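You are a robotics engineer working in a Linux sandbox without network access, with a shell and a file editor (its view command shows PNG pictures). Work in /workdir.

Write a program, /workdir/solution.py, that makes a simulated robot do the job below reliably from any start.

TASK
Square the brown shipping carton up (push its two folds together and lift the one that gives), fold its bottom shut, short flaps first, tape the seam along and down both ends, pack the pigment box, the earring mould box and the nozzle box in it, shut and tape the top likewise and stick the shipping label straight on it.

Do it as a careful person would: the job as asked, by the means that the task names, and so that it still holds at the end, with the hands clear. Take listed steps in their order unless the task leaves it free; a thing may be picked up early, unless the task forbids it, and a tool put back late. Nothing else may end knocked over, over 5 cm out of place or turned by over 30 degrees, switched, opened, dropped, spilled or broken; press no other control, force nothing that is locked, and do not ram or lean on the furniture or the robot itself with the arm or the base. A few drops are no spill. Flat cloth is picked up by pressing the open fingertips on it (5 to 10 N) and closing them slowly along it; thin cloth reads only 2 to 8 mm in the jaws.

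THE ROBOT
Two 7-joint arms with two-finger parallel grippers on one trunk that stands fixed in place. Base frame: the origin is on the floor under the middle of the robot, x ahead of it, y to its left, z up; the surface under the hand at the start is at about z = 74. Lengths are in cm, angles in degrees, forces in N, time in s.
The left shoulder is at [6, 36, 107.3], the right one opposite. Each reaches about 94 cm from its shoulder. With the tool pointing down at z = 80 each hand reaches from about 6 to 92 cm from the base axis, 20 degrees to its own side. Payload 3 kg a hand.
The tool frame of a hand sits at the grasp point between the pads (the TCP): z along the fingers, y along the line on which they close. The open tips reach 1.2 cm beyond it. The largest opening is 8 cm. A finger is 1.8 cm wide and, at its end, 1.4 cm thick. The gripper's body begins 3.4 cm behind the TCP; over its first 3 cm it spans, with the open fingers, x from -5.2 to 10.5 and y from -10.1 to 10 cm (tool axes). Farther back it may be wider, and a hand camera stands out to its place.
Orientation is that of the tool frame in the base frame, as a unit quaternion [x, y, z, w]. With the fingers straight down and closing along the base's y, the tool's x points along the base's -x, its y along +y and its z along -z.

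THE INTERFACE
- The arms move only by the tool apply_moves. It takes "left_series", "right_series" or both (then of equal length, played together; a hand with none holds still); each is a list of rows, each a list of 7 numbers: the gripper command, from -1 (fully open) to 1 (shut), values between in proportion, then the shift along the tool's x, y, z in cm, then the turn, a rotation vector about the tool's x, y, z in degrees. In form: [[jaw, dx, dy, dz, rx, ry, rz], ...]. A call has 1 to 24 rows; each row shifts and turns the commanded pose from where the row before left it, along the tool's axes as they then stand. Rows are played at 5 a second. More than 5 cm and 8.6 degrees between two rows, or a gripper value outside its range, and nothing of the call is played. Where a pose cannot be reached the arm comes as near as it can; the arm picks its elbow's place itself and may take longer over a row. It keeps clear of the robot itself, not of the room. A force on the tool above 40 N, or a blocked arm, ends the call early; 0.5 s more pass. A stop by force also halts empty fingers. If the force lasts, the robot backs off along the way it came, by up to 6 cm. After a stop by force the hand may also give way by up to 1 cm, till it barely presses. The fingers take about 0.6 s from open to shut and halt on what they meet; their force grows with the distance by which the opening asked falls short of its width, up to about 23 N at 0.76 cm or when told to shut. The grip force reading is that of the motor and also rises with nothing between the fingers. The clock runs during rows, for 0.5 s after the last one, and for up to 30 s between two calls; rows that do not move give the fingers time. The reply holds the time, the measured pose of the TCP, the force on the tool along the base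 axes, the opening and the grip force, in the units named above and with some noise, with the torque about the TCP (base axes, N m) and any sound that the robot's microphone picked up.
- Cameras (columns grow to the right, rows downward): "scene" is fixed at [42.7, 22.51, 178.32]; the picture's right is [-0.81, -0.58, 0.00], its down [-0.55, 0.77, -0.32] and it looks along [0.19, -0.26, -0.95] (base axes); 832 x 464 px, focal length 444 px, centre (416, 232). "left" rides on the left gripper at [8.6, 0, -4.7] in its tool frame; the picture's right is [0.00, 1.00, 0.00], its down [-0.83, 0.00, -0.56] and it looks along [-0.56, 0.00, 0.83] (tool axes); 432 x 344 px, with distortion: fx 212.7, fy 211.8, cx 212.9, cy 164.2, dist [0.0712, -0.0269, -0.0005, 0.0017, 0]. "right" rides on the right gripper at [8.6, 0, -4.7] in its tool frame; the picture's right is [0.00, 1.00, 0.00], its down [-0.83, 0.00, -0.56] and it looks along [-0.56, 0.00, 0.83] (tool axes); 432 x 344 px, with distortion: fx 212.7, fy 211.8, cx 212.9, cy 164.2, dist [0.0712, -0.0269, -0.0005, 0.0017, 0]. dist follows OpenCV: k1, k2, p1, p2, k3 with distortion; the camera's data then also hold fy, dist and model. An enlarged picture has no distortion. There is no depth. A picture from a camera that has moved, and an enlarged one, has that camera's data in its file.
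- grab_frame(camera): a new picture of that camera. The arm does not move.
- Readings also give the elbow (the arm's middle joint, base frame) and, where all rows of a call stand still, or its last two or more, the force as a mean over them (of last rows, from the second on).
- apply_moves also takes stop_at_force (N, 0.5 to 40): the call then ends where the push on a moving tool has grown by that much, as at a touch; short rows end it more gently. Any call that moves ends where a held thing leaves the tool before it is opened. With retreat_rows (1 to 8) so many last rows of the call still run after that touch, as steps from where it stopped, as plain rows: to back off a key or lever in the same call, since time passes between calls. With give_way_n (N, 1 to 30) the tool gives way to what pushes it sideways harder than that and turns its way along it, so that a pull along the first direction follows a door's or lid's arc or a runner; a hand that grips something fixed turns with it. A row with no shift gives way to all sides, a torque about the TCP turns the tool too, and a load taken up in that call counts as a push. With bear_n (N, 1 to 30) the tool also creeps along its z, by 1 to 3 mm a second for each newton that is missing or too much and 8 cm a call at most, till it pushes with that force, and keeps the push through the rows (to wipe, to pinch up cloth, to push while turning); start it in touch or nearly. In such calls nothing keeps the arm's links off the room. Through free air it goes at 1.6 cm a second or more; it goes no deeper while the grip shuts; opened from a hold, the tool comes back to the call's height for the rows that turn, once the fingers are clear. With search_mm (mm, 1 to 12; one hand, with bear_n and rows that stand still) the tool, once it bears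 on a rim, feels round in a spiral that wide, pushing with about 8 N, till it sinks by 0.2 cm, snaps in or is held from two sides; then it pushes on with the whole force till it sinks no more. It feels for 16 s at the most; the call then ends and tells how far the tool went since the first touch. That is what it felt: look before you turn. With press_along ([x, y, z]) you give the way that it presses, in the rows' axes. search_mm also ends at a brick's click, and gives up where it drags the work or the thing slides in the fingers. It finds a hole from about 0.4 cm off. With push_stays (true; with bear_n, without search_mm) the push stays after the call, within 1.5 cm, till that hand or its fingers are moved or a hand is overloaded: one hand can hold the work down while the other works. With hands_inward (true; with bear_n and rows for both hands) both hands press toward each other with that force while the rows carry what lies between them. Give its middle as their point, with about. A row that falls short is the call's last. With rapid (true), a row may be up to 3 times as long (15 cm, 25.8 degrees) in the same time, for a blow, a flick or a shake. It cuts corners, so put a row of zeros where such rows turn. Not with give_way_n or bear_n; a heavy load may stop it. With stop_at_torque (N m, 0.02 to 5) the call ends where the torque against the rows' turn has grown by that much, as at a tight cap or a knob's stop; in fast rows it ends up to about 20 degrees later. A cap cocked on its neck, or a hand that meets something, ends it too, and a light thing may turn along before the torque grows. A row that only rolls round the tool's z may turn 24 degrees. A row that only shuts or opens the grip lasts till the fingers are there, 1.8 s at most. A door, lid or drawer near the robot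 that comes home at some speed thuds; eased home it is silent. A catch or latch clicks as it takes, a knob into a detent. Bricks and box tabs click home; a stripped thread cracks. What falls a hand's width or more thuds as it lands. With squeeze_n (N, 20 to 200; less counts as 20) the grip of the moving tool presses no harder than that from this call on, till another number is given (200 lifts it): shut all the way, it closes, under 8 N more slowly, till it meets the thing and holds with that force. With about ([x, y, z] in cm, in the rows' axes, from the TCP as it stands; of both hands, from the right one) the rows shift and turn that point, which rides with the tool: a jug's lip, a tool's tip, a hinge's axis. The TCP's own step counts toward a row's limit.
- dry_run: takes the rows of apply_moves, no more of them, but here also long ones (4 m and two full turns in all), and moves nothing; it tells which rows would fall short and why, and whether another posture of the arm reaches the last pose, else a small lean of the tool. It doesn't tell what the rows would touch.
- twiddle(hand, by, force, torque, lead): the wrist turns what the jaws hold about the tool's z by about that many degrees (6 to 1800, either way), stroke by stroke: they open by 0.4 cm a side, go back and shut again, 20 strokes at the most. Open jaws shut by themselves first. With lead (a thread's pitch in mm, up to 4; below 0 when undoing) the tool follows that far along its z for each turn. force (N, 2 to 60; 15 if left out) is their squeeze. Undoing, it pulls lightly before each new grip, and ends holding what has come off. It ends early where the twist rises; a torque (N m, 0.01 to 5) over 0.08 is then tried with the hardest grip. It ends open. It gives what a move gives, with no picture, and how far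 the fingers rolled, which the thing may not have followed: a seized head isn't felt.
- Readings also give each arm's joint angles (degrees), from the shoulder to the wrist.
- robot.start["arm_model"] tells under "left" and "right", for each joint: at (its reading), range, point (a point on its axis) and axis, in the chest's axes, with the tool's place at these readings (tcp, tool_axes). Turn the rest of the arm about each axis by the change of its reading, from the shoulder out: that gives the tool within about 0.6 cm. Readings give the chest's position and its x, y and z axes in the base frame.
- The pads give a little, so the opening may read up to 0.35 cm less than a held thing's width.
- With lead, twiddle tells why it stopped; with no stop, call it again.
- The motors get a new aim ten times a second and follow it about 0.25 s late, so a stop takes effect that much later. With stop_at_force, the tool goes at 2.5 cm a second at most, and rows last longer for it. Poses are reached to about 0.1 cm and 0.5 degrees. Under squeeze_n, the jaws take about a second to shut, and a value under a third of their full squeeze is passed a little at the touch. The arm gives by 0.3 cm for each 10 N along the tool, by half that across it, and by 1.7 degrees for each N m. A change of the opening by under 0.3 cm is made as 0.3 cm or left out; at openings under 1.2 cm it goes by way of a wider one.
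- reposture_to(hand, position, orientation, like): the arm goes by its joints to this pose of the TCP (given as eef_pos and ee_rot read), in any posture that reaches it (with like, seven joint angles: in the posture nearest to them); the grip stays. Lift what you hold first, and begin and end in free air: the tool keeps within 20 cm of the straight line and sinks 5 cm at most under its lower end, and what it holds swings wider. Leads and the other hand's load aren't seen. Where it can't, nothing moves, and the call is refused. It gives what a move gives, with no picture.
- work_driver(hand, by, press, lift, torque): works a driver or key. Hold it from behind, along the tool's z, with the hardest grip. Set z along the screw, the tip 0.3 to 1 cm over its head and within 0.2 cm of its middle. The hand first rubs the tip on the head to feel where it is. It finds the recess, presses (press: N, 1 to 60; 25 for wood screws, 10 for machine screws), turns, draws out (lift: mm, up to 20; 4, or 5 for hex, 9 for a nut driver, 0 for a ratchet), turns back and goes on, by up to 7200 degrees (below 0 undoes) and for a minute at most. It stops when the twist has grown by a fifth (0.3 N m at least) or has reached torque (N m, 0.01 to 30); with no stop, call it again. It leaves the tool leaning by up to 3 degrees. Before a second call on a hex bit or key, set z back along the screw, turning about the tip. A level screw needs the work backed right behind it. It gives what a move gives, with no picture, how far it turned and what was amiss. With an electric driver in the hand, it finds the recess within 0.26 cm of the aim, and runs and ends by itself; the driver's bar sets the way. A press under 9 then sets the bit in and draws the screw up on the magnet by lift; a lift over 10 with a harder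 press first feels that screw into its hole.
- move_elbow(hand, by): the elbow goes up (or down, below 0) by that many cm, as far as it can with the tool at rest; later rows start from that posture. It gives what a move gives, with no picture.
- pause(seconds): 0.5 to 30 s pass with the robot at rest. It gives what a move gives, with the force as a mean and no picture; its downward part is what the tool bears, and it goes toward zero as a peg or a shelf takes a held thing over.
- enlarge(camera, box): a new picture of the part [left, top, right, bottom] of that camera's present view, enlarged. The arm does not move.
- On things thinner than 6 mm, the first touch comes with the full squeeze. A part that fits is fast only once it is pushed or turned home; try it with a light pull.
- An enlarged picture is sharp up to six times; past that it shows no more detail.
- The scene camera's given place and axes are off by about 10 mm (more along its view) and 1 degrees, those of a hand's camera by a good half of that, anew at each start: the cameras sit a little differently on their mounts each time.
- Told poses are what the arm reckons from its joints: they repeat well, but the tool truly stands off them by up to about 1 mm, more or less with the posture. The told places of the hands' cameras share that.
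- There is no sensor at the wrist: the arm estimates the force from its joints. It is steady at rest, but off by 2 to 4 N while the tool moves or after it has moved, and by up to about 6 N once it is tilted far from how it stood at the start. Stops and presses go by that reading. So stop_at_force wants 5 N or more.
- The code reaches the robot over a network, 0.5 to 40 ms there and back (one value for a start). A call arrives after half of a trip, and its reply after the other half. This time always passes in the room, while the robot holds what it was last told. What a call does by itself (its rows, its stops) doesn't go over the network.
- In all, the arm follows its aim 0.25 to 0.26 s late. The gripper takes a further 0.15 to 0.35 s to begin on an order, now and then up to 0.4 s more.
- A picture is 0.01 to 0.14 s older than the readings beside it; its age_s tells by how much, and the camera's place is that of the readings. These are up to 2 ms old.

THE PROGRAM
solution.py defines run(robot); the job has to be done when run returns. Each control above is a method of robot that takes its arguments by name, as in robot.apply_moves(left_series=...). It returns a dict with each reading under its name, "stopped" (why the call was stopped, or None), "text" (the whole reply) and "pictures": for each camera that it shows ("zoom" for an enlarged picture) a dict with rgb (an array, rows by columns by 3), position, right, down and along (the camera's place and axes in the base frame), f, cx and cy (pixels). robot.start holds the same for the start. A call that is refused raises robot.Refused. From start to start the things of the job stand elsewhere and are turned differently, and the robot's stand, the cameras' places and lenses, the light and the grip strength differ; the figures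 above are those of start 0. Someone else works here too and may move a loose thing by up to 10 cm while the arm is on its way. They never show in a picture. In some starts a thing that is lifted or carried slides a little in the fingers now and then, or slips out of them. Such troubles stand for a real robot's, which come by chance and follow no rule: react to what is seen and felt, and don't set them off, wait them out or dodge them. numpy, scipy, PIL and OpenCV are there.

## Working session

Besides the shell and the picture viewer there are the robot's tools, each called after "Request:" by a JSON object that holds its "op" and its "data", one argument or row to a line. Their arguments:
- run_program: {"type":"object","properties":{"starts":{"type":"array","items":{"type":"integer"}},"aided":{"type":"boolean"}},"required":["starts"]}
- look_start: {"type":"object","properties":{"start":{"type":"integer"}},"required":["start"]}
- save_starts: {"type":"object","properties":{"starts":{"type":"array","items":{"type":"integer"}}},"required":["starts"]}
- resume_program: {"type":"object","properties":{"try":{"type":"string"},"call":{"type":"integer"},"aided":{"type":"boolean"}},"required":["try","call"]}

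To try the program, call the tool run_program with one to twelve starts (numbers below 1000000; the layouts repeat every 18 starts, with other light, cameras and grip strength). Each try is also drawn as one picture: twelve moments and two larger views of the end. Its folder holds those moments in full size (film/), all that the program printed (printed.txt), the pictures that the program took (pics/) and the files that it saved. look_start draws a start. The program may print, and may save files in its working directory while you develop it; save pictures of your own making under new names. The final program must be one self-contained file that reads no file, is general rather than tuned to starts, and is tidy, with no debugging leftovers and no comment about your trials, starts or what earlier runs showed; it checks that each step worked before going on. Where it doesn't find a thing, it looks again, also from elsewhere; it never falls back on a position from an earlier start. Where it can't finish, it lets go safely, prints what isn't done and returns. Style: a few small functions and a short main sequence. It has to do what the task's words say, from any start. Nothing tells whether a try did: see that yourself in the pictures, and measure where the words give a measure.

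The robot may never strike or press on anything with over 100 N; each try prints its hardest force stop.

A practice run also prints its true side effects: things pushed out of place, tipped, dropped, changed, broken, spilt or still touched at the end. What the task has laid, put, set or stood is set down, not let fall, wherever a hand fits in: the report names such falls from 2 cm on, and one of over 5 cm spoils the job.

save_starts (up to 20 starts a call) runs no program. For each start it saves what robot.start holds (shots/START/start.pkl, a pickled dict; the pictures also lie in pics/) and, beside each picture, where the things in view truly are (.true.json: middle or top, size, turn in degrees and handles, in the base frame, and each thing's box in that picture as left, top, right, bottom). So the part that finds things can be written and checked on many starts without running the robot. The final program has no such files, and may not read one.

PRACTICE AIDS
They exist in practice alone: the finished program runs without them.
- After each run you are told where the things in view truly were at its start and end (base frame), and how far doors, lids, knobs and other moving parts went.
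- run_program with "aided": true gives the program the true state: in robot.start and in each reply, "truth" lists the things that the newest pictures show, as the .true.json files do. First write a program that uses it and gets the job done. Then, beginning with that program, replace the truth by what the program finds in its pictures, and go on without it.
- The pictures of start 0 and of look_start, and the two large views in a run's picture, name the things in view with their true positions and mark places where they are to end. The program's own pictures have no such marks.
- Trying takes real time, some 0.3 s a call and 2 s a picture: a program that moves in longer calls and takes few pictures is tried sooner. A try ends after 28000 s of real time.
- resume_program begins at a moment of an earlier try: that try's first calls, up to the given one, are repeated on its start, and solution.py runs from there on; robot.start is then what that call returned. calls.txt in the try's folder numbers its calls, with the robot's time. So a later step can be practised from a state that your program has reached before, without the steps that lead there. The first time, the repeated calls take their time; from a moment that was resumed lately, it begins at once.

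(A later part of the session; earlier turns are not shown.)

Request:
{"op": "run_program", "data": {
  "starts": [1,17,10,3,6,7],
  "aided": true
}}

```text
start 1: the program ran to its end; ended at 1046 s after 666 calls; force stops 0; side effects: po label is still touched; pigment box was let fall 2 cm into its place; earring mould box was let fall 3 cm into its place; picture: runs/101_start1/film.png
truly, at the start (base frame, cm): pigment box middle [60.6, -15.7, 75.7], turned -90.0 degrees; brown shipping carton inside top [31.6, -18.5, 81.3], turned -73.0 degrees; earring mould box middle [62.2, -27.9, 75.5], turned -140.0 degrees; nozzle box middle [56.8, -7.1, 75.4], turned -175.0 degrees; shipping label middle [39.1, 32.7, 81.5], turned -78.0 degrees; brown shipping carton back wall middle [40.1, -30.5, 75.1], turned to 178.0 degrees (shut 90.0, open 0.0); brown shipping carton back top flap middle [48.3, -27.9, 75.1], turned to 0.0 degrees (shut 90.0, open 0.0); red tape gun middle [44.1, 11.6, 76.9], turned -4.0 degrees; brown shipping carton back bottom flap middle [31.8, -33.1, 75.1], turned to 0.0 degrees (shut 90.0, open 0.0); brown shipping carton front top flap middle [44.1, -14.6, 74.2], turned to 0.0 degrees (shut 90.0, open 0.0); brown shipping carton left top flap middle [42.8, -11.8, 74.8], turned to 0.0 degrees (shut 90.0, open 0.0); brown shipping carton left wall middle [35.0, -14.3, 74.8], turned to 2.0 degrees (shut 90.0, open 0.0); brown shipping carton front bottom flap middle [27.6, -19.8, 74.2], turned to 0.0 degrees (shut 90.0, open 0.0); brown shipping carton left bottom flap middle [27.1, -16.8, 74.8], turned to 0.0 degrees (shut 90.0, open 0.0); leaflet middle [79.0, -15.9, 87.3], turned -91.0 degrees; label feeder middle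 [42.6, 33.5, 77.7], turned -78.0 degrees
truly, at the end (base frame, cm): brown shipping carton middle [34.6, -7.4, 79.2], turned 27.0 degrees; shipping label middle [35.5, 52.0, 106.5], turned 0.0 degrees; label feeder middle [42.6, 33.5, 77.7], turned -78.0 degrees; brown shipping carton left top flap middle [32.1, -16.9, 83.9], turned to 89.9 degrees (shut 90.0, open 0.0); brown shipping carton back top flap middle [39.6, -17.0, 84.3], turned to 90.3 degrees (shut 90.0, open 0.0)
truly, parts that move: brown shipping carton back wall turns from 90 (shut) to 0 (open) degrees: 178 at the start, 45 to 178 on the way, 90.2 at the end; brown shipping carton back top flap turns from 90 (shut) to 0 (open) degrees: 0 at the start, -96 to 91 on the way, 90.3 at the end; brown shipping carton back bottom flap turns from 90 (shut) to 0 (open) degrees: 0 at the start, -95.3 to 90.7 on the way, 90 at the end; brown shipping carton front top flap turns from 90 (shut) to 0 (open) degrees: 0 at the start, -94.8 to 90.3 on the way, 90.3 at the end; brown shipping carton left top flap turns from 90 (shut) to 0 (open) degrees: 0 at the start, 0 to 109.4 on the way, 89.9 at the end; brown shipping carton left wall turns from 90 (shut) to 0 (open) degrees: 2 at the start, 2 to 135 on the way, 89.8 at the end; brown shipping carton front bottom flap turns from 90 (shut) to 0 (open) degrees: 0 at the start, -95.4 to 90.3 on the way, 90 at the end; brown shipping carton left bottom flap turns from 90 (shut) to 0 (open) degrees: 0 at the start, 0 to 111.4 on the way, 89.7 at the end
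Trying to stick the label on: the left wrist does not get into place
Trying to stick the label on: the left wrist does not get into place
Trying to stick the label on: the left wrist does not get into place
Trying to stick the label on: the left wrist does not get into place
FAILED stick the label on

start 17: the program ran to its end; ended at 979 s after 590 calls; force stops 0; side effects: pigment box was let fall 2 cm into its place; picture: runs/101_start17/film.png
truly, at the start (base frame, cm): brown shipping carton middle [44.0, 2.7, 74.2], turned -83.0 degrees; pigment box middle [69.3, -3.6, 75.7], turned -138.0 degrees; brown shipping carton inside top [39.6, 2.1, 81.3], turned -83.0 degrees; earring mould box middle [67.7, -19.6, 75.5], turned 143.0 degrees; nozzle box middle [64.1, 10.1, 75.4], turned 170.0 degrees; shipping label middle [48.6, 42.5, 81.5], turned -94.0 degrees; brown shipping carton back top flap middle [54.3, -10.2, 75.1], turned to 0.0 degrees (shut 90.0, open 0.0); label feeder middle [52.1, 42.3, 77.7], turned -94.0 degrees; red tape gun middle [59.4, 26.0, 76.9], turned -5.0 degrees; brown shipping carton back wall middle [45.7, -11.2, 75.1], turned to 178.0 degrees (shut 90.0, open 0.0); leaflet middle [88.5, -3.3, 87.3], turned -85.0 degrees; brown shipping carton front top flap middle [52.6, 3.7, 74.2], turned to 0.0 degrees (shut 90.0, open 0.0); brown shipping carton back bottom flap middle [37.1, -12.3, 75.1], turned to 0.0 degrees (shut 90.0, open 0.0); brown shipping carton left top flap middle [51.8, 6.7, 74.8], turned to 0.0 degrees (shut 90.0, open 0.0); brown shipping carton left wall middle [43.6, 5.7, 74.8], turned to 2.0 degrees (shut 90.0, open 0.0); brown shipping carton left bottom flap middle [35.5, 4.7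, 74.8], turned to 0.0 degrees (shut 90.0, open 0.0)
truly, at the end (base frame, cm): brown shipping carton middle [49.3, -10.3, 79.2], turned 18.0 degrees; shipping label middle [48.2, -14.6, 84.5], turned -71.0 degrees; label feeder middle [52.1, 42.3, 77.7], turned -94.0 degrees; brown shipping carton left top flap middle [45.3, -19.2, 83.9], turned to 89.9 degrees (shut 90.0, open 0.0); brown shipping carton left wall middle [41.9, -20.3, 79.2], turned to 89.9 degrees (shut 90.0, open 0.0); brown shipping carton back top flap middle [52.7, -20.6, 84.3], turned to 90.2 degrees (shut 90.0, open 0.0)
truly, parts that move: brown shipping carton back top flap turns from 90 (shut) to 0 (open) degrees: 0 at the start, -95 to 91 on the way, 90.2 at the end; brown shipping carton back wall turns from 90 (shut) to 0 (open) degrees: 178 at the start, 45 to 178 on the way, 90.1 at the end; brown shipping carton front top flap turns from 90 (shut) to 0 (open) degrees: 0 at the start, -94.3 to 90.3 on the way, 90.3 at the end; brown shipping carton back bottom flap turns from 90 (shut) to 0 (open) degrees: 0 at the start, -95.7 to 90.9 on the way, 90 at the end; brown shipping carton left top flap turns from 90 (shut) to 0 (open) degrees: 0 at the start, 0 to 109.8 on the way, 89.9 at the end; brown shipping carton left wall turns from 90 (shut) to 0 (open) degrees: 2 at the start, 2 to 135 on the way, 89.9 at the end; brown shipping carton left bottom flap turns from 90 (shut) to 0 (open) degrees: 0 at the start, 0 to 109.6 on the way, 89.7 at the end; brown shipping carton front bottom flap turns from 90 (shut) to 0 (open) degrees: 0 at the start, -95.2 to 90.3 on the way, 90 at the end
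FINISHED 583

start 10: the program ran to its end; ended at 1158 s after 663 calls; force stops 0; side effects: none; picture: runs/101_start10/film.png
truly, at the start (base frame, cm): brown shipping carton middle [52.1, -30.2, 74.2], turned -55.0 degrees; pigment box middle [58.7, -9.2, 75.7], turned 148.0 degrees; brown shipping carton inside top [48.5, -32.8, 81.3], turned -55.0 degrees; earring mould box middle [75.1, -18.8, 75.5], turned 60.0 degrees; nozzle box middle [71.9, -3.8, 75.4], turned 155.0 degrees; shipping label middle [58.4, 27.6, 81.5], turned -94.0 degrees; red tape gun middle [56.9, 11.0, 76.9], turned -2.0 degrees; brown shipping carton left bottom flap middle [43.6, -32.5, 74.8], turned to 0.0 degrees (shut 90.0, open 0.0); brown shipping carton front bottom flap middle [45.0, -35.2, 74.2], turned to 0.0 degrees (shut 90.0, open 0.0); brown shipping carton back bottom flap middle [53.2, -46.6, 75.1], turned to 0.0 degrees (shut 90.0, open 0.0); label feeder middle [62.0, 27.4, 77.7], turned -94.0 degrees; brown shipping carton left wall middle [50.3, -27.7, 74.8], turned to 2.0 degrees (shut 90.0, open 0.0); brown shipping carton back wall middle [60.2, -41.6, 75.1], turned to 178.0 degrees (shut 90.0, open 0.0); brown shipping carton left top flap middle [57.1, -23.0, 74.8], turned to 0.0 degrees (shut 90.0, open 0.0); brown shipping carton front top flap middle [59.1, -25.2, 74.2], turned to 0.0 degrees (shut 90.0, open 0.0); brown shipping carton back top flap middle [67.2, -36.6, 75.1], turned to 0.0 degrees (shut 90.0, open 0.0)
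truly, at the end (base frame, cm): brown shipping carton middle [56.7, -11.9, 79.2], turned 23.0 degrees; shipping label middle [55.5, -16.6, 84.5], turned -68.0 degrees; brown shipping carton left top flap middle [53.4, -21.1, 83.9], turned to 89.9 degrees (shut 90.0, open 0.0); brown shipping carton left wall middle [50.1, -22.5, 79.2], turned to 89.9 degrees (shut 90.0, open 0.0)
truly, parts that move: brown shipping carton left bottom flap turns from 90 (shut) to 0 (open) degrees: 0 at the start, 0 to 111.2 on the way, 89.7 at the end; brown shipping carton front bottom flap turns from 90 (shut) to 0 (open) degrees: 0 at the start, -93.9 to 90.3 on the way, 90 at the end; brown shipping carton back bottom flap turns from 90 (shut) to 0 (open) degrees: 0 at the start, -95.2 to 90.6 on the way, 90 at the end; brown shipping carton left wall turns from 90 (shut) to 0 (open) degrees: 2 at the start, 2 to 135 on the way, 89.9 at the end; brown shipping carton back wall turns from 90 (shut) to 0 (open) degrees: 178 at the start, 45 to 178 on the way, 90.1 at the end; brown shipping carton left top flap turns from 90 (shut) to 0 (open) degrees: 0 at the start, -0.5 to 109.3 on the way, 89.9 at the end; brown shipping carton front top flap turns from 90 (shut) to 0 (open) degrees: 0 at the start, -95.4 to 90.3 on the way, 90.3 at the end; brown shipping carton back top flap turns from 90 (shut) to 0 (open) degrees: 0 at the start, -95.1 to 90.8 on the way, 90.2 at the end
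Trying to tape the bottom: a move was stopped: stopped in row 4 (right hand): the held thing left the tool; the commanded pose is now the measured one
Trying to pack the pigment box: a move was stopped: stopped in row 5 (right hand): the held thing left the tool; the commanded pose is now the measured one
FINISHED 659

start 3: the program ran to its end; ended at 1162 s after 682 calls; force stops 2, the hardest at 76 N; side effects: pigment box was let fall 2 cm into its place; picture: runs/101_start3/film.png
truly, at the start (base frame, cm): brown shipping carton middle [64.0, -23.5, 74.2], turned -89.0 degrees; pigment box middle [70.0, -4.1, 75.7], turned -62.0 degrees; brown shipping carton inside top [59.5, -23.5, 81.3], turned -89.0 degrees; earring mould box middle [82.7, -19.2, 75.5], turned -104.0 degrees; nozzle box middle [81.4, -3.9, 75.4], turned 135.0 degrees; shipping label middle [67.3, 27.6, 81.5], turned -86.0 degrees; brown shipping carton back bottom flap middle [55.6, -37.6, 75.1], turned to 0.0 degrees (shut 90.0, open 0.0); brown shipping carton front bottom flap middle [55.3, -23.6, 74.2], turned to 0.0 degrees (shut 90.0, open 0.0); brown shipping carton left bottom flap middle [55.7, -20.6, 74.8], turned to 0.0 degrees (shut 90.0, open 0.0); red tape gun middle [68.9, 10.8, 76.9], turned -7.0 degrees; brown shipping carton back wall middle [64.2, -37.4, 75.1], turned to 178.0 degrees (shut 90.0, open 0.0); brown shipping carton left wall middle [63.9, -20.4, 74.8], turned to 2.0 degrees (shut 90.0, open 0.0); label feeder middle [70.8, 27.9, 77.7], turned -86.0 degrees; brown shipping carton back top flap middle [72.9, -37.3, 75.1], turned to 0.0 degrees (shut 90.0, open 0.0); brown shipping carton front top flap middle [72.6, -23.3, 74.2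], turned to 0.0 degrees (shut 90.0, open 0.0); brown shipping carton left top flap middle [72.2, -20.3, 74.8], turned to 0.0 degrees (shut 90.0, open 0.0)
truly, at the end (base frame, cm): brown shipping carton middle [54.1, -12.2, 79.2], turned 18.0 degrees; shipping label middle [52.4, -16.6, 84.5], turned -73.0 degrees; brown shipping carton left top flap middle [50.1, -21.1, 83.9], turned to 89.9 degrees (shut 90.0, open 0.0); brown shipping carton left wall middle [46.7, -22.2, 79.2], turned to 89.9 degrees (shut 90.0, open 0.0)
truly, parts that move: brown shipping carton back bottom flap turns from 90 (shut) to 0 (open) degrees: 0 at the start, -95.7 to 91 on the way, 90 at the end; brown shipping carton front bottom flap turns from 90 (shut) to 0 (open) degrees: 0 at the start, -95.3 to 90.3 on the way, 90 at the end; brown shipping carton left bottom flap turns from 90 (shut) to 0 (open) degrees: 0 at the start, 0 to 110.8 on the way, 89.7 at the end; brown shipping carton back wall turns from 90 (shut) to 0 (open) degrees: 178 at the start, 45 to 178 on the way, 90.1 at the end; brown shipping carton left wall turns from 90 (shut) to 0 (open) degrees: 2 at the start, 2 to 135 on the way, 89.9 at the end; brown shipping carton back top flap turns from 90 (shut) to 0 (open) degrees: 0 at the start, -94.6 to 91 on the way, 90.2 at the end; brown shipping carton front top flap turns from 90 (shut) to 0 (open) degrees: 0 at the start, -94.3 to 90.3 on the way, 90.3 at the end; brown shipping carton left top flap turns from 90 (shut) to 0 (open) degrees: 0 at the start, -0.1 to 110.2 on the way, 89.9 at the end
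Trying to pack the nozzle box: a move was stopped: stopped in row 4 (right hand): the held thing left the tool; the commanded pose is now the measured one
Trying to fold the near top flap: a move was stopped: stopped in row 8 (right hand): the force on the tool passed its limit at 76 N (the readings are from after the stop); the commanded pose is now the measured one
Trying to fold the near top flap: the near short flap sprang back
Trying to fold the near top flap: the near short flap sprang back
Trying to fold the long top flaps: a move was stopped: stopped in row 13 (right hand): the force on the tool passed its limit at 40 N (the readings are from after the stop); the commanded pose is now the measured one
FINISHED 678

start 6: the program ran to its end; ended at 993 s after 587 calls; force stops 4, the hardest at 50 N; side effects: po nozzles was dropped, not set down; earring mould box was let fall 2 cm into its place; nozzle box was let fall 6 cm into its place; picture: runs/101_start6/film.png
truly, at the start (base frame, cm): brown shipping carton middle [67.1, -24.5, 74.2], turned -100.0 degrees; pigment box middle [92.9, -16.8, 75.7], turned 113.0 degrees; brown shipping carton inside top [62.7, -23.7, 81.3], turned -100.0 degrees; earring mould box middle [82.7, -47.7, 75.5], turned 158.0 degrees; nozzle box middle [89.2, -30.9, 75.4], turned 94.0 degrees; shipping label middle [73.4, 26.5, 81.5], turned -77.0 degrees; brown shipping carton back bottom flap middle [56.2, -36.8, 75.1], turned to 0.0 degrees (shut 90.0, open 0.0); brown shipping carton back wall middle [64.7, -38.3, 75.1], turned to 178.0 degrees (shut 90.0, open 0.0); brown shipping carton front bottom flap middle [58.6, -23.0, 74.2], turned to 0.0 degrees (shut 90.0, open 0.0); brown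 shipping carton left bottom flap middle [59.5, -20.1, 74.8], turned to 0.0 degrees (shut 90.0, open 0.0); brown shipping carton back top flap middle [73.2, -39.8, 75.1], turned to 0.0 degrees (shut 90.0, open 0.0); brown shipping carton left wall middle [67.6, -21.5, 74.8], turned to 2.0 degrees (shut 90.0, open 0.0); red tape gun middle [79.6, 5.0, 76.9], turned 4.0 degrees; brown shipping carton front top flap middle [75.6, -26.0, 74.2], turned to 0.0 degrees (shut 90.0, open 0.0); brown shipping carton left top flap middle [75.7, -23.0, 74.8], turned to 0.0 degrees (shut 90.0, open 0.0); label feeder middle [76.8, 27.3, 77.7], turned -77.0 degrees
truly, at the end (base frame, cm): brown shipping carton middle [60.8, -12.6, 79.2], turned 15.0 degrees; pigment box middle [61.2, -19.1, 78.8], turned 107.0 degrees; earring mould box middle [67.6, -18.2, 76.2], turned -165.0 degrees; nozzle box middle [56.8, -19.7, 78.2], turned -161.0 degrees; shipping label middle [73.4, 26.5, 81.5], turned -77.0 degrees
truly, parts that move: brown shipping carton back bottom flap turns from 90 (shut) to 0 (open) degrees: 0 at the start, -94.9 to 90.9 on the way, 90 at the end; brown shipping carton back wall turns from 90 (shut) to 0 (open) degrees: 178 at the start, 45 to 178 on the way, 90.1 at the end; brown shipping carton front bottom flap turns from 90 (shut) to 0 (open) degrees: 0 at the start, -95 to 90.3 on the way, 90 at the end; brown shipping carton left bottom flap turns from 90 (shut) to 0 (open) degrees: 0 at the start, 0 to 110.1 on the way, 89.7 at the end; brown shipping carton back top flap turns from 90 (shut) to 0 (open) degrees: 0 at the start, -94.9 to 3.7 on the way, -52.5 at the end; brown shipping carton left wall turns from 90 (shut) to 0 (open) degrees: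 2 at the start, 2 to 135 on the way, 89.9 at the end; brown shipping carton front top flap turns from 90 (shut) to 0 (open) degrees: 0 at the start, -94.5 to 1.6 on the way, -52.3 at the end; brown shipping carton left top flap turns from 90 (shut) to 0 (open) degrees: 0 at the start, -0.7 to 99.6 on the way, 58.9 at the end
Trying to pack the pigment box: a move was stopped: stopped in row 3 (right hand): the force on the tool passed its limit at 49 N (the readings are from after the stop); the commanded pose is now the measured one
Trying to pack the pigment box: a move was stopped: stopped in row 3 (right hand): the force on the tool passed its limit at 50 N (the readings are from after the stop); the commanded pose is now the measured one
Trying to pack the nozzle box: a move was stopped: stopped in row 7 (right hand): the force on the tool passed its limit at 48 N (the readings are from after the stop); the commanded pose is now the measured one
Trying to fold the near top flap: a move was stopped: stopped in row 12 (right hand): the force on the tool passed its limit at 45 N (the readings are from after the stop); the commanded pose is now the measured one
Trying to fold the near top flap: the near short flap sprang back
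Trying to fold the near top flap: the near short flap sprang back
Trying to fold the near top flap: the near short flap sprang back
FAILED fold the near top flap

start 7: the program ran to its end; ended at 1013 s after 606 calls; force stops 1, the hardest at 40 N; side effects: pigment box was let fall 2 cm into its place; earring mould box was let fall 4 cm into its place; picture: runs/101_start7/film.png
truly, at the start (base frame, cm): brown shipping carton middle [57.5, -6.6, 74.2], turned -101.0 degrees; pigment box middle [75.8, -23.2, 75.7], turned -108.0 degrees; brown shipping carton inside top [53.1, -5.8, 81.3], turned -101.0 degrees; earring mould box middle [78.5, 4.5, 75.5], turned 92.0 degrees; nozzle box middle [71.0, 7.0, 75.4], turned 94.0 degrees; shipping label middle [53.4, 37.3, 81.5], turned -53.0 degrees; brown shipping carton back bottom flap middle [46.4, -18.7, 75.1], turned to 0.0 degrees (shut 90.0, open 0.0); red tape gun middle [60.4, 18.7, 76.9], turned 1.0 degrees; brown shipping carton back wall middle [54.8, -20.4, 75.1], turned to 178.0 degrees (shut 90.0, open 0.0); brown shipping carton back top flap middle [63.3, -22.0, 75.1], turned to 0.0 degrees (shut 90.0, open 0.0); label feeder middle [56.2, 39.5, 77.7], turned -53.0 degrees; brown shipping carton front bottom flap middle [49.0, -5.0, 74.2], turned to 0.0 degrees (shut 90.0, open 0.0); brown shipping carton left bottom flap middle [50.0, -2.1, 74.8], turned to 0.0 degrees (shut 90.0, open 0.0); brown shipping carton left wall middle [58.1, -3.7, 74.8], turned to 2.0 degrees (shut 90.0, open 0.0); brown shipping carton front top flap middle [66.0, -8.3, 74.2], turned to 0.0 degrees (shut 90.0, open 0.0); brown shipping carton left top flap middle [66.2, -5.3, 74.8], turned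 to 0.0 degrees (shut 90.0, open 0.0)
truly, at the end (base frame, cm): brown shipping carton middle [56.6, -9.4, 79.2], turned 22.0 degrees; shipping label middle [55.0, -13.6, 84.5], turned -68.0 degrees; label feeder middle [56.2, 39.5, 77.7], turned -53.0 degrees
truly, parts that move: brown shipping carton back bottom flap turns from 90 (shut) to 0 (open) degrees: 0 at the start, -94.5 to 90.9 on the way, 90 at the end; brown shipping carton back wall turns from 90 (shut) to 0 (open) degrees: 178 at the start, 45 to 178 on the way, 90.1 at the end; brown shipping carton back top flap turns from 90 (shut) to 0 (open) degrees: 0 at the start, -94.9 to 90.4 on the way, 90.2 at the end; brown shipping carton front bottom flap turns from 90 (shut) to 0 (open) degrees: 0 at the start, -95.7 to 90.3 on the way, 90 at the end; brown shipping carton left bottom flap turns from 90 (shut) to 0 (open) degrees: 0 at the start, 0 to 109.9 on the way, 89.7 at the end; brown shipping carton left wall turns from 90 (shut) to 0 (open) degrees: 2 at the start, 2 to 135 on the way, 89.9 at the end; brown shipping carton front top flap turns from 90 (shut) to 0 (open) degrees: 0 at the start, -94.8 to 90.3 on the way, 90.3 at the end; brown shipping carton left top flap turns from 90 (shut) to 0 (open) degrees: 0 at the start, -0.1 to 109.4 on the way, 89.9 at the end
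Trying to pack the earring mould box: a move was stopped: stopped in row 5 (right hand): the force on the tool passed its limit at 40 N (the readings are from after the stop); the commanded pose is now the measured one
FINISHED 602
```

```bash
cd /workdir; python3 dev/sum.py 101
```

```text
##### 101_start1
== 14 pack the nozzle box call 380 t 608
  L49 nozzle  q0.56 [57 -7  3] err [ 0.05 -0.06 -1.57]
== 18 fold the long top flaps call 459 t 736
   . 468 fold_long_flaps:968 l[ 3 14 13] r[-1 -8 14]
== 22 stick the label on call 587 t 966
Trying to stick the label on: the left wrist does not get into place
Trying to stick the label on: the left wrist does not get into place
Trying to stick the label on: the left wrist does not get into place
Trying to stick the label on: the left wrist does not get into place
FAILED stick the label on
carton 0:[37,-16,-72] 1:[39,-29,-73] 2:[39,-28,-87] 2:[36,-22,89] 3:[44,-22,17] 7:[44,-22,12] 8:[44,-22,42] 10:[44,-23,6] 12:[39,-9,5] 15:[45,-24,18] 19:[45,-24,38] 21:[38,-14,27]
##### 101_start10
== 1 square the carton up call 34 t 42
   . 41 square_up:739 l[-10  16   4] r[ 9 -9 -2]
   . 42 square_up:740 l[-10  16   3] r[  8 -10  -2]
== 8 tape the bottom call 175 t 286
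   . 200 rise:268  stopped in row 4 (right hand): the held thing left the tool
Trying to tape the bottom: a move was stopped: stopped in row 4 (right hand): the held thing left the tool
== 12 pack the pigment box call 327 t 542
   . 355 rise:268  stopped in row 5 (right hand): the held thing left the tool
Trying to pack the pigment box: a move was stopped: stopped in row 5 (right hand): the held thing left the tool
   . 356 put_down:1353 r[1 5 0] stopped in row 18 (right hand): the force on the tool changed by as much as was asked
== 23 see it sit straight call 648 t 1138
FINISHED 659
carton 0:[50,-32,-54] 1:[56,-35,-55] 2:[54,-35,-81] 2:[60,-38,90] 3:[53,-26,18] 7:[53,-26,12] 8:[53,-25,26] 10:[54,-26,13] 12:[53,-31,13] 13:[53,-46,0] 15:[59,-18,18] 19:[59,-19,22]
##### 101_start17
== 0 find the things call 0 t 0
  L1 tape gu q0.98 [59 25 -6] err
== 23 see it sit straight call 572 t 958
FINISHED 583
carton 0:[44,2,-84] 1:[46,-9,-81] 2:[49,-12,89] 3:[50,-12,19] 7:[50,-13,13] 8:[50,-13,39] 10:[50,-13,17] 18:[52,-17,15] 19:[52,-17,34] 21:[52,-17,19]
##### 101_start3
== 14 pack the nozzle box call 334 t 563
   . 346 rise:268  stopped in row 4 (right hand): the held thing left the tool
Trying to pack the nozzle box: a move was stopped: stopped in row 4 (right hand): the held thing left the tool
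== 17 fold the near top flap call 418 t 708
   . 425 fold_short_flap:934  stopped in row 8 (right hand): the force on the tool passed its limit at 76 N 
Trying to fold the near top flap: a move was stopped: stopped in row 8 (right hand): the force on the tool passed its limit at 76 N 
Trying to fold the near top flap: the near short flap sprang back
Trying to fold the near top flap: the near short flap sprang back
== 18 fold the long top flaps call 504 t 841
   . 513 fold_long_flaps:968  stopped in row 13 (right hand): the force on the tool passed its limit at 40 N 
Trying to fold the long top flaps: a move was stopped: stopped in row 13 (right hand): the force on the tool passed its limit at 40 N 
== 19 tape the top call 543 t 908
   . 603 travel:273 r[ 2 -3 -8] stopped in row 13 (left hand): the arm was blocked
== 23 see it sit straight call 667 t 1142
FINISHED 678
carton 0:[61,-22,-88] 1:[64,-27,-89] 2:[61,-37,89] 3:[62,-21,16] 7:[62,-21,12] 13:[61,-46,2] 15:[61,-17,17] 17:[57,-18,15] 18:[57,-19,10] 19:[56,-19,24] 21:[56,-19,18]
##### 101_start6
== 12 pack the pigment box call 275 t 448
   . 302 take_box:1224  stopped in row 3 (right hand): the force on the tool passed its limit at 49 N 
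Trying to pack the pigment box: a move was stopped: stopped in row 3 (right hand): the force on the tool passed its limit at 49 N 
   . 321 take_box:1224  stopped in row 3 (right hand): the force on the tool passed its limit at 50 N 
Trying to pack the pigment box: a move was stopped: stopped in row 3 (right hand): the force on the tool passed its limit at 50 N 
   . 349 lower_into:1240 r[-7  1 22]
== 13 pack the earring mould box call 359 t 605
   . 394 lower_into:1240 r[-9 -2 19]
== 14 pack the nozzle box call 404 t 676
  L53 nozzle  q0.96 [ 90 -31 -82] err [ 0.3  -0.08  4.41]
   . 439 lower_into:1240 r[-1  0  7] stopped in row 7 (right hand): the force on the tool passed its limit at 48 N 
Trying to pack the nozzle box: a move was stopped: stopped in row 7 (right hand): the force on the tool passed its limit at 48 N 
   . 440 put_down:1353  stopped in row 1 (right hand): the force on the tool changed by as much as was asked
  inside nozzle  scene 15.7
== 17 fold the near top flap call 496 t 847
   . 503 fold_short_flap:934  stopped in row 12 (right hand): the force on the tool passed its limit at 45 N 
Trying to fold the near top flap: a move was stopped: stopped in row 12 (right hand): the force on the tool passed its limit at 45 N 
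   . 521 fold_short_flap:934 r[-2  0 19]
Trying to fold the near top flap: the near short flap sprang back
   . 547 fold_short_flap:934 r[-2 -1 22]
Trying to fold the near top flap: the near short flap sprang back
   . 573 fold_short_flap:934 r[-2 -2 21]
Trying to fold the near top flap: the near short flap sprang back
FAILED fold the near top flap
carton 0:[68,-24,-100] 2:[64,-26,90] 3:[63,-20,16] 7:[63,-20,10] 8:[63,-20,15] 12:[63,-41,6] 13:[63,-16,6] 14:[63,-52,-4] 15:[63,-20,15]
##### 101_start7
== 12 pack the pigment box call 276 t 452
  L35 pigment q0.36 [ 76 -23  73] err [ 0.12 -0.08  0.64]
== 13 pack the earring mould box call 320 t 521
   . 330 grip:264  stopped in row 5 (right hand): the force on the tool passed its limit at 40 N 
Trying to pack the earring mould box: a move was stopped: stopped in row 5 (right hand): the force on the tool passed its limit at 40 N 
   . 331 put_down:1353  stopped in row 2 (right hand): the force on the tool changed by as much as was asked
  L44 earring q0.70 [ 79   5 -83] err [0.5  0.12 5.2 ]
== 23 see it sit straight call 592 t 997
FINISHED 602
carton 0:[55,-6,-101] 1:[55,-19,-101] 2:[53,-22,90] 3:[60,-16,17] 7:[59,-16,11] 8:[59,-16,21] 12:[53,-13,23] 13:[53,-24,22] 15:[59,-15,18] 19:[59,-16,22]
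```

```bash
cd /workdir; sed -n '/== 12/,/== 15/p' runs/101_start6/log.txt | cut -c1-200; sed -n '/== 14/,/== 18/p' runs/101_start3/log.txt | cut -c1-200;  sed -n '/== 12/,/== 15/p' runs/101_start7/log.txt | cut -c1-200
```

```text
== 12 pack the pigment box call 275 t 448
  inside pigment scene 0.0
  L35 pigment q0.91 [ 93 -17 -67] err [ 0.31 -0.06 -0.4 ] 
  L36 carton q0.99 [ 64 -21  16  90 -51   2 -53   0] err [ 0.15 -0.03  0.37] BTF=-53 FTF=-53
  L37 carton q0.93 [ 63 -41   6  91 -52   2 -52   0] err [ 0.07 -0.05 -0.79] BTF=-53 FTF=-53
  L38 pigment q0.98 [ 93 -17 -68] err [-0.07 -0.02 -0.54] 
   . 302 take_box:1224  stopped in row 3 (right hand): the force on the tool passed its limit at 49 N (the readings are from after the stop); the commanded pose is now the measured one
Trying to pack the pigment box: a move was stopped: stopped in row 3 (right hand): the force on the tool passed its limit at 49 N (the readings are from after the stop); the commanded pose is now the 
  L39 carton q0.94 [ 63 -41   6  91 -53   2 -53   0] err [ 0.06 -0.07 -0.72] BTF=-53 FTF=-53
  inside pigment scene 0.0
  L40 pigment q0.91 [ 93 -17 -67] err [ 0.3  -0.07 -0.4 ] 
   . 318 travel:273 l[-2  4 -2]
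  L41 pigment q0.99 [ 93 -17 -68] err [-0.06 -0.03 -0.68] 
   . 321 take_box:1224  stopped in row 3 (right hand): the force on the tool passed its limit at 50 N (the readings are from after the stop); the commanded pose is now the measured one
Trying to pack the pigment box: a move was stopped: stopped in row 3 (right hand): the force on the tool passed its limit at 50 N (the readings are from after the stop); the commanded pose is now the 
   . 323 rise:268 l[-3  3 -2]
  L42 carton q0.82 [ 63 -41   6  91 -52   2 -52   0] err [ 0.06 -0.05 -0.8 ] BTF=-53 FTF=-53
  inside pigment scene 0.0
  L43 pigment q0.91 [ 93 -17 -67] err [ 0.3  -0.07 -0.4 ] 
  L44 pigment q0.95 [ 93 -17 -67] err [-0.03 -0.03 -0.38] 
   . 340 take_box:1224 r[-2 -3  7]
   . 341 grip:264 r[-2 -1  5]
  L45 carton q0.75 [ 63 -41   7  91 -50   2 -50  -1] err [-0.04  0.03 -0.32] BTF=-53 FTF=-53
   . 349 lower_into:1240 r[-7  1 22]
   . 351 lower_into:1242 l[-1  5 -2]
  inside pigment right 28.6
  L46 carton q0.94 [ 63 -42   6  90 -53   2 -53   1] err [ 0.1  -0.02  0.02] BTF=-53 FTF=-53
== 13 pack the earring mould box call 359 t 605
  inside earring scene 0.0
  L47 earring q0.90 [ 83 -48 -22] err [ 0.06 -0.22 -0.22] 
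  L48 carton q0.92 [ 63 -42   7  90 -51   3 -53   0] err [ 0.17 -0.08  0.73] BTF=-53 FTF=-53
  L49 carton q0.93 [ 63 -16   6  90 -52   2 -52   1] err [-0.03  0.01 -0.18] BTF=-53 FTF=-53
  L50 earring q0.68 [ 83 -48 -22] err [-0.02 -0.15 -0.21] 
  L51 carton q0.88 [ 63 -16   6  90 -54  19 -50   1] err [-0.13 -0.01  0.06] BTF=-53 FTF=-53
   . 393 lower_into:1239 r[3 0 9]
   . 394 lower_into:1240 r[-9 -2 19]
  inside earring right 30.2
  L52 carton q0.91 [ 63 -16   6  90 -52   2 -52   1] err [-0.03  0.   -0.2 ] BTF=-53 FTF=-53
== 14 pack the nozzle box call 404 t 676
  inside nozzle  scene 0.7
  L53 nozzle  q0.96 [ 90 -31 -82] err [ 0.3  -0.08  4.41] 
  L54 carton q0.99 [ 63 -16   6  90 -52   3 -52   0] err [0.09 0.01 0.1 ] BTF=-53 FTF=-53
  L55 carton q0.91 [ 63 -52  -4  91 -50   2 -53   5] err [ 0.02 -0.15 -0.73] BTF=-53 FTF=-53
  L56 nozzle  q0.98 [ 89 -31 -85] err [ 0.1  -0.01  0.59] 
  L57 carton q0.86 [ 63 -51  -3  91 -46   2 -51   0] err [ 0.05  0.04 -0.39] BTF=-53 FTF=-53
   . 438 lower_into:1239 r[0 0 6]
   . 439 lower_into:1240 r[-1  0  7] stopped in row 7 (right hand): the force on the tool passed its limit at 48 N (the readings are from after the stop); the commanded pose is now the measured one
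Trying to pack the nozzle box: a move was stopped: stopped in row 7 (right hand): the force on the tool passed its limit at 48 N (the readings are from after the stop); the commanded pose is now the m
   . 440 put_down:1353  stopped in row 1 (right hand): the force on the tool changed by as much as was asked; the commanded pose now lies on the row's line, as far along as the tool got
   . 446 reposture:279 l[-1  5  0]
  L58 carton q0.94 [ 63 -52  -4  90 -50   2 -53   5] err [ 0.06 -0.1  -0.68] BTF=-53 FTF=-53
  inside nozzle  scene 15.7
  L59 carton q0.92 [ 63 -52  -4  90 -51   2 -53   5] err [ 0.06 -0.09 -0.63] BTF=-53 FTF=-53
== 15 bring the carton back call 462 t 785
== 14 pack the nozzle box call 334 t 563
  inside nozzle  scene 0.0
  L43 nozzle  q0.94 [ 82  -4 -43] err [ 0.39 -0.05  2.28] 
  L44 nozzle  q1.00 [ 81  -4 -45] err [ 0.05 -0.01  0.38] 
   . 346 rise:268  stopped in row 4 (right hand): the held thing left the tool; the commanded pose is now the measured one
Trying to pack the nozzle box: a move was stopped: stopped in row 4 (right hand): the held thing left the tool; the commanded pose is now the measured one
  L45 carton q0.92 [ 61 -45   1  91 -51   3 -52  22] err [ 0.24 -0.   -0.55] BTF=-53 FTF=-53
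  inside nozzle  scene 0.0
  L46 nozzle  q0.94 [ 82  -4 -45] err [ 0.33 -0.06  0.86] 
  L47 nozzle  q1.00 [ 82  -4 -46] err [0.03 0.05 0.39] 
   . 366 take_box:1224 r[ 0 -2  5]
  L48 carton q0.78 [ 61 -46   2  91 -52   1 -47  34] err [ 0.08 -0.03 -0.09] BTF=-53 FTF=-53
   . 374 lower_into:1240 r[0 0 6]
  inside nozzle  right 30.8
  L49 carton q0.92 [ 61 -46   2  90 -51   3 -52  33] err [ 0.25 -0.04 -0.48] BTF=-53 FTF=-53
== 15 bring the carton back call 384 t 649
  L50 carton q0.97 [ 61 -46   2  90 -56   1 -52  29] err [ 0.07 -0.04 -0.08] BTF=-53 FTF=-53
  L51 carton q0.89 [ 61 -17  17  90 -54   2 -52  31] err [ 0.08 -0.   -0.57] BTF=-53 FTF=-53
== 16 fold the far top flap call 402 t 679
  L52 carton q0.82 [ 61 -17  17  90 -55   2 -51  41] err [-0.05 -0.05 -0.65] BTF=-53 FTF=-53
   . 408 fold_short_flap:933 r[ 1 -1  6]
  L53 carton q0.90 [ 61 -16  17  90 -53  65 -52  41] err [ 0.06  0.03 -0.58] BTF=-53 FTF=-53 RTF=64
== 17 fold the near top flap call 418 t 708
  L54 carton q0.90 [ 61 -17  17  90 -53  65 -52  38] err [ 0.04 -0.   -0.53] BTF=-53 FTF=-53 RTF=64
   . 425 fold_short_flap:934  stopped in row 8 (right hand): the force on the tool passed its limit at 76 N (the readings are from after the stop); the commanded pose is now the measured one
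Trying to fold the near top flap: a move was stopped: stopped in row 8 (right hand): the force on the tool passed its limit at 76 N (the readings are from after the stop); the commanded pose is now th
  L55 carton q0.96 [ 61 -17  18  90 -53  68 -51  39] err [ 0.12 -0.02 -0.26] BTF=-52 FTF=-52 LTF=18 RTF=64
  L56 carton q0.94 [ 61 -17  18  90 -53  71 -52  40] err [ 0.13 -0.05 -0.17] BTF=-52 FTF=-52 LTF=18 RTF=64
  L57 carton q0.95 [ 57 -18  15  90 -54  72 -51  41] err [-0.01  0.06 -0.55] BTF=-52 FTF=-52 LTF=37 RTF=64
Trying to fold the near top flap: the near short flap sprang back
  L58 carton q0.95 [ 57 -18  15  90 -55  73 -51  42] err [-0.    0.07 -0.59] BTF=-52 FTF=-52 LTF=37 RTF=64
  L59 carton q0.97 [ 57 -18  16  90 -53  77 -52  43] err [-0.01  0.01 -0.5 ] BTF=-52 FTF=-52 LTF=37 RTF=64
  L60 carton q0.94 [ 56 -18  16  90 -54  78 -51  42] err [-0.01  0.04 -0.5 ] BTF=-52 FTF=-52 LTF=63 RTF=64
Trying to fold the near top flap: the near short flap sprang back
  L61 carton q0.95 [ 56 -18  15  90 -54  79 -51  42] err [-0.02  0.05 -0.52] BTF=-52 FTF=-52 LTF=63 RTF=64
   . 489 travel:273 l[-1  5  0]
  L62 carton q0.97 [ 56 -18  16  90 -53  84 -52  42] err [ 0.02  0.01 -0.49] BTF=-52 FTF=-52 LTF=63 RTF=64
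  L63 carton q0.94 [ 56 -18  15  90 -54  84 -51  66] err [ 0.05  0.03 -0.57] BTF=-52 FTF=-52 LTF=65 RTF=64
== 18 fold the long top flaps call 504 t 841
== 12 pack the pigment box call 276 t 452
  inside pigment scene 0.0
  L35 pigment q0.36 [ 76 -23  73] err [ 0.12 -0.08  0.64] 
  L36 carton q0.90 [ 60 -16  23  90 -50   2 -53   1] err [-0.01 -0.05 -0.46] BTF=-53 FTF=-53
  L37 carton q0.97 [ 53 -13  23  90 -52   2 -53   1] err [ 0.08  0.04 -0.15] BTF=-53 FTF=-53
  L38 pigment q1.00 [ 76 -23  72] err [ 0.03 -0.01  0.03] 
  L39 carton q0.84 [ 53 -13  23  92 -53   0 -52   0] err [-0.09 -0.01 -0.4 ] BTF=-53 FTF=-53
   . 310 lower_into:1240 r[-1 -2 14]
   . 311 grip:264 r[ 0 -3  4]
  inside pigment right 46.9
  L40 carton q0.98 [ 53 -13  23  90 -52   2 -53   0] err [ 0.07  0.06 -0.17] BTF=-53 FTF=-53
== 13 pack the earring mould box call 320 t 521
  inside earring scene 0.0
  L41 earring q0.79 [ 79   4 -88] err [ 0.23 -0.01 -0.35] 
  L42 earring q1.00 [ 79   5 -88] err [0.02 0.05 0.12] 
   . 330 grip:264  stopped in row 5 (right hand): the force on the tool passed its limit at 40 N (the readings are from after the stop); the commanded pose is now the measured one
Trying to pack the earring mould box: a move was stopped: stopped in row 5 (right hand): the force on the tool passed its limit at 40 N (the readings are from after the stop); the commanded pose is no
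   . 331 put_down:1353  stopped in row 2 (right hand): the force on the tool changed by as much as was asked; the commanded pose now lies on the row's line, as far along as the tool got
  L43 carton q0.99 [ 53 -13  23  90 -52   2 -53   1] err [ 0.07  0.07 -0.21] BTF=-53 FTF=-53
  inside earring scene 0.0
  L44 earring q0.70 [ 79   5 -83] err [0.5  0.12 5.2 ] 
  L45 carton q0.99 [ 53 -13  23  91 -51   2 -53   0] err [ 0.05  0.03 -0.42] BTF=-53 FTF=-53
  L46 carton q0.99 [ 53 -24  22  90 -52   2 -53   0] err [0.17 0.09 0.45] BTF=-53 FTF=-53
  L47 earring q1.00 [ 79   5 -88] err [ 0.06  0.09 -0.1 ] 
  L48 carton q0.85 [ 53 -24  22  89 -46   1 -54   0] err [ 0.02 -0.11  0.39] BTF=-53 FTF=-53
   . 376 lower_into:1240 r[ 0 -1 15]
  inside earring right 33.1
  L49 carton q0.99 [ 53 -24  22  90 -52   2 -52   1] err [0.16 0.11 0.44] BTF=-53 FTF=-53
== 14 pack the nozzle box call 386 t 628
  inside nozzle  scene 0.0
  L50 nozzle  q0.85 [ 71   7 -88] err [ 0.11  0.   -2.41] 
  L51 nozzle  q1.00 [ 71   7 -87] err [ 0.04  0.04 -0.69] 
  L52 carton q0.87 [ 53 -24  22  91 -52   1 -52   6] err [0.06 0.06 0.25] BTF=-53 FTF=-53
   . 403 lower_into:1240 r[ 1 -2  8]
  inside nozzle  right 35.2
  L53 carton q0.99 [ 53 -24  22  90 -52   2 -53   1] err [0.16 0.1  0.47] BTF=-53 FTF=-53
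== 15 bring the carton back call 413 t 673
```

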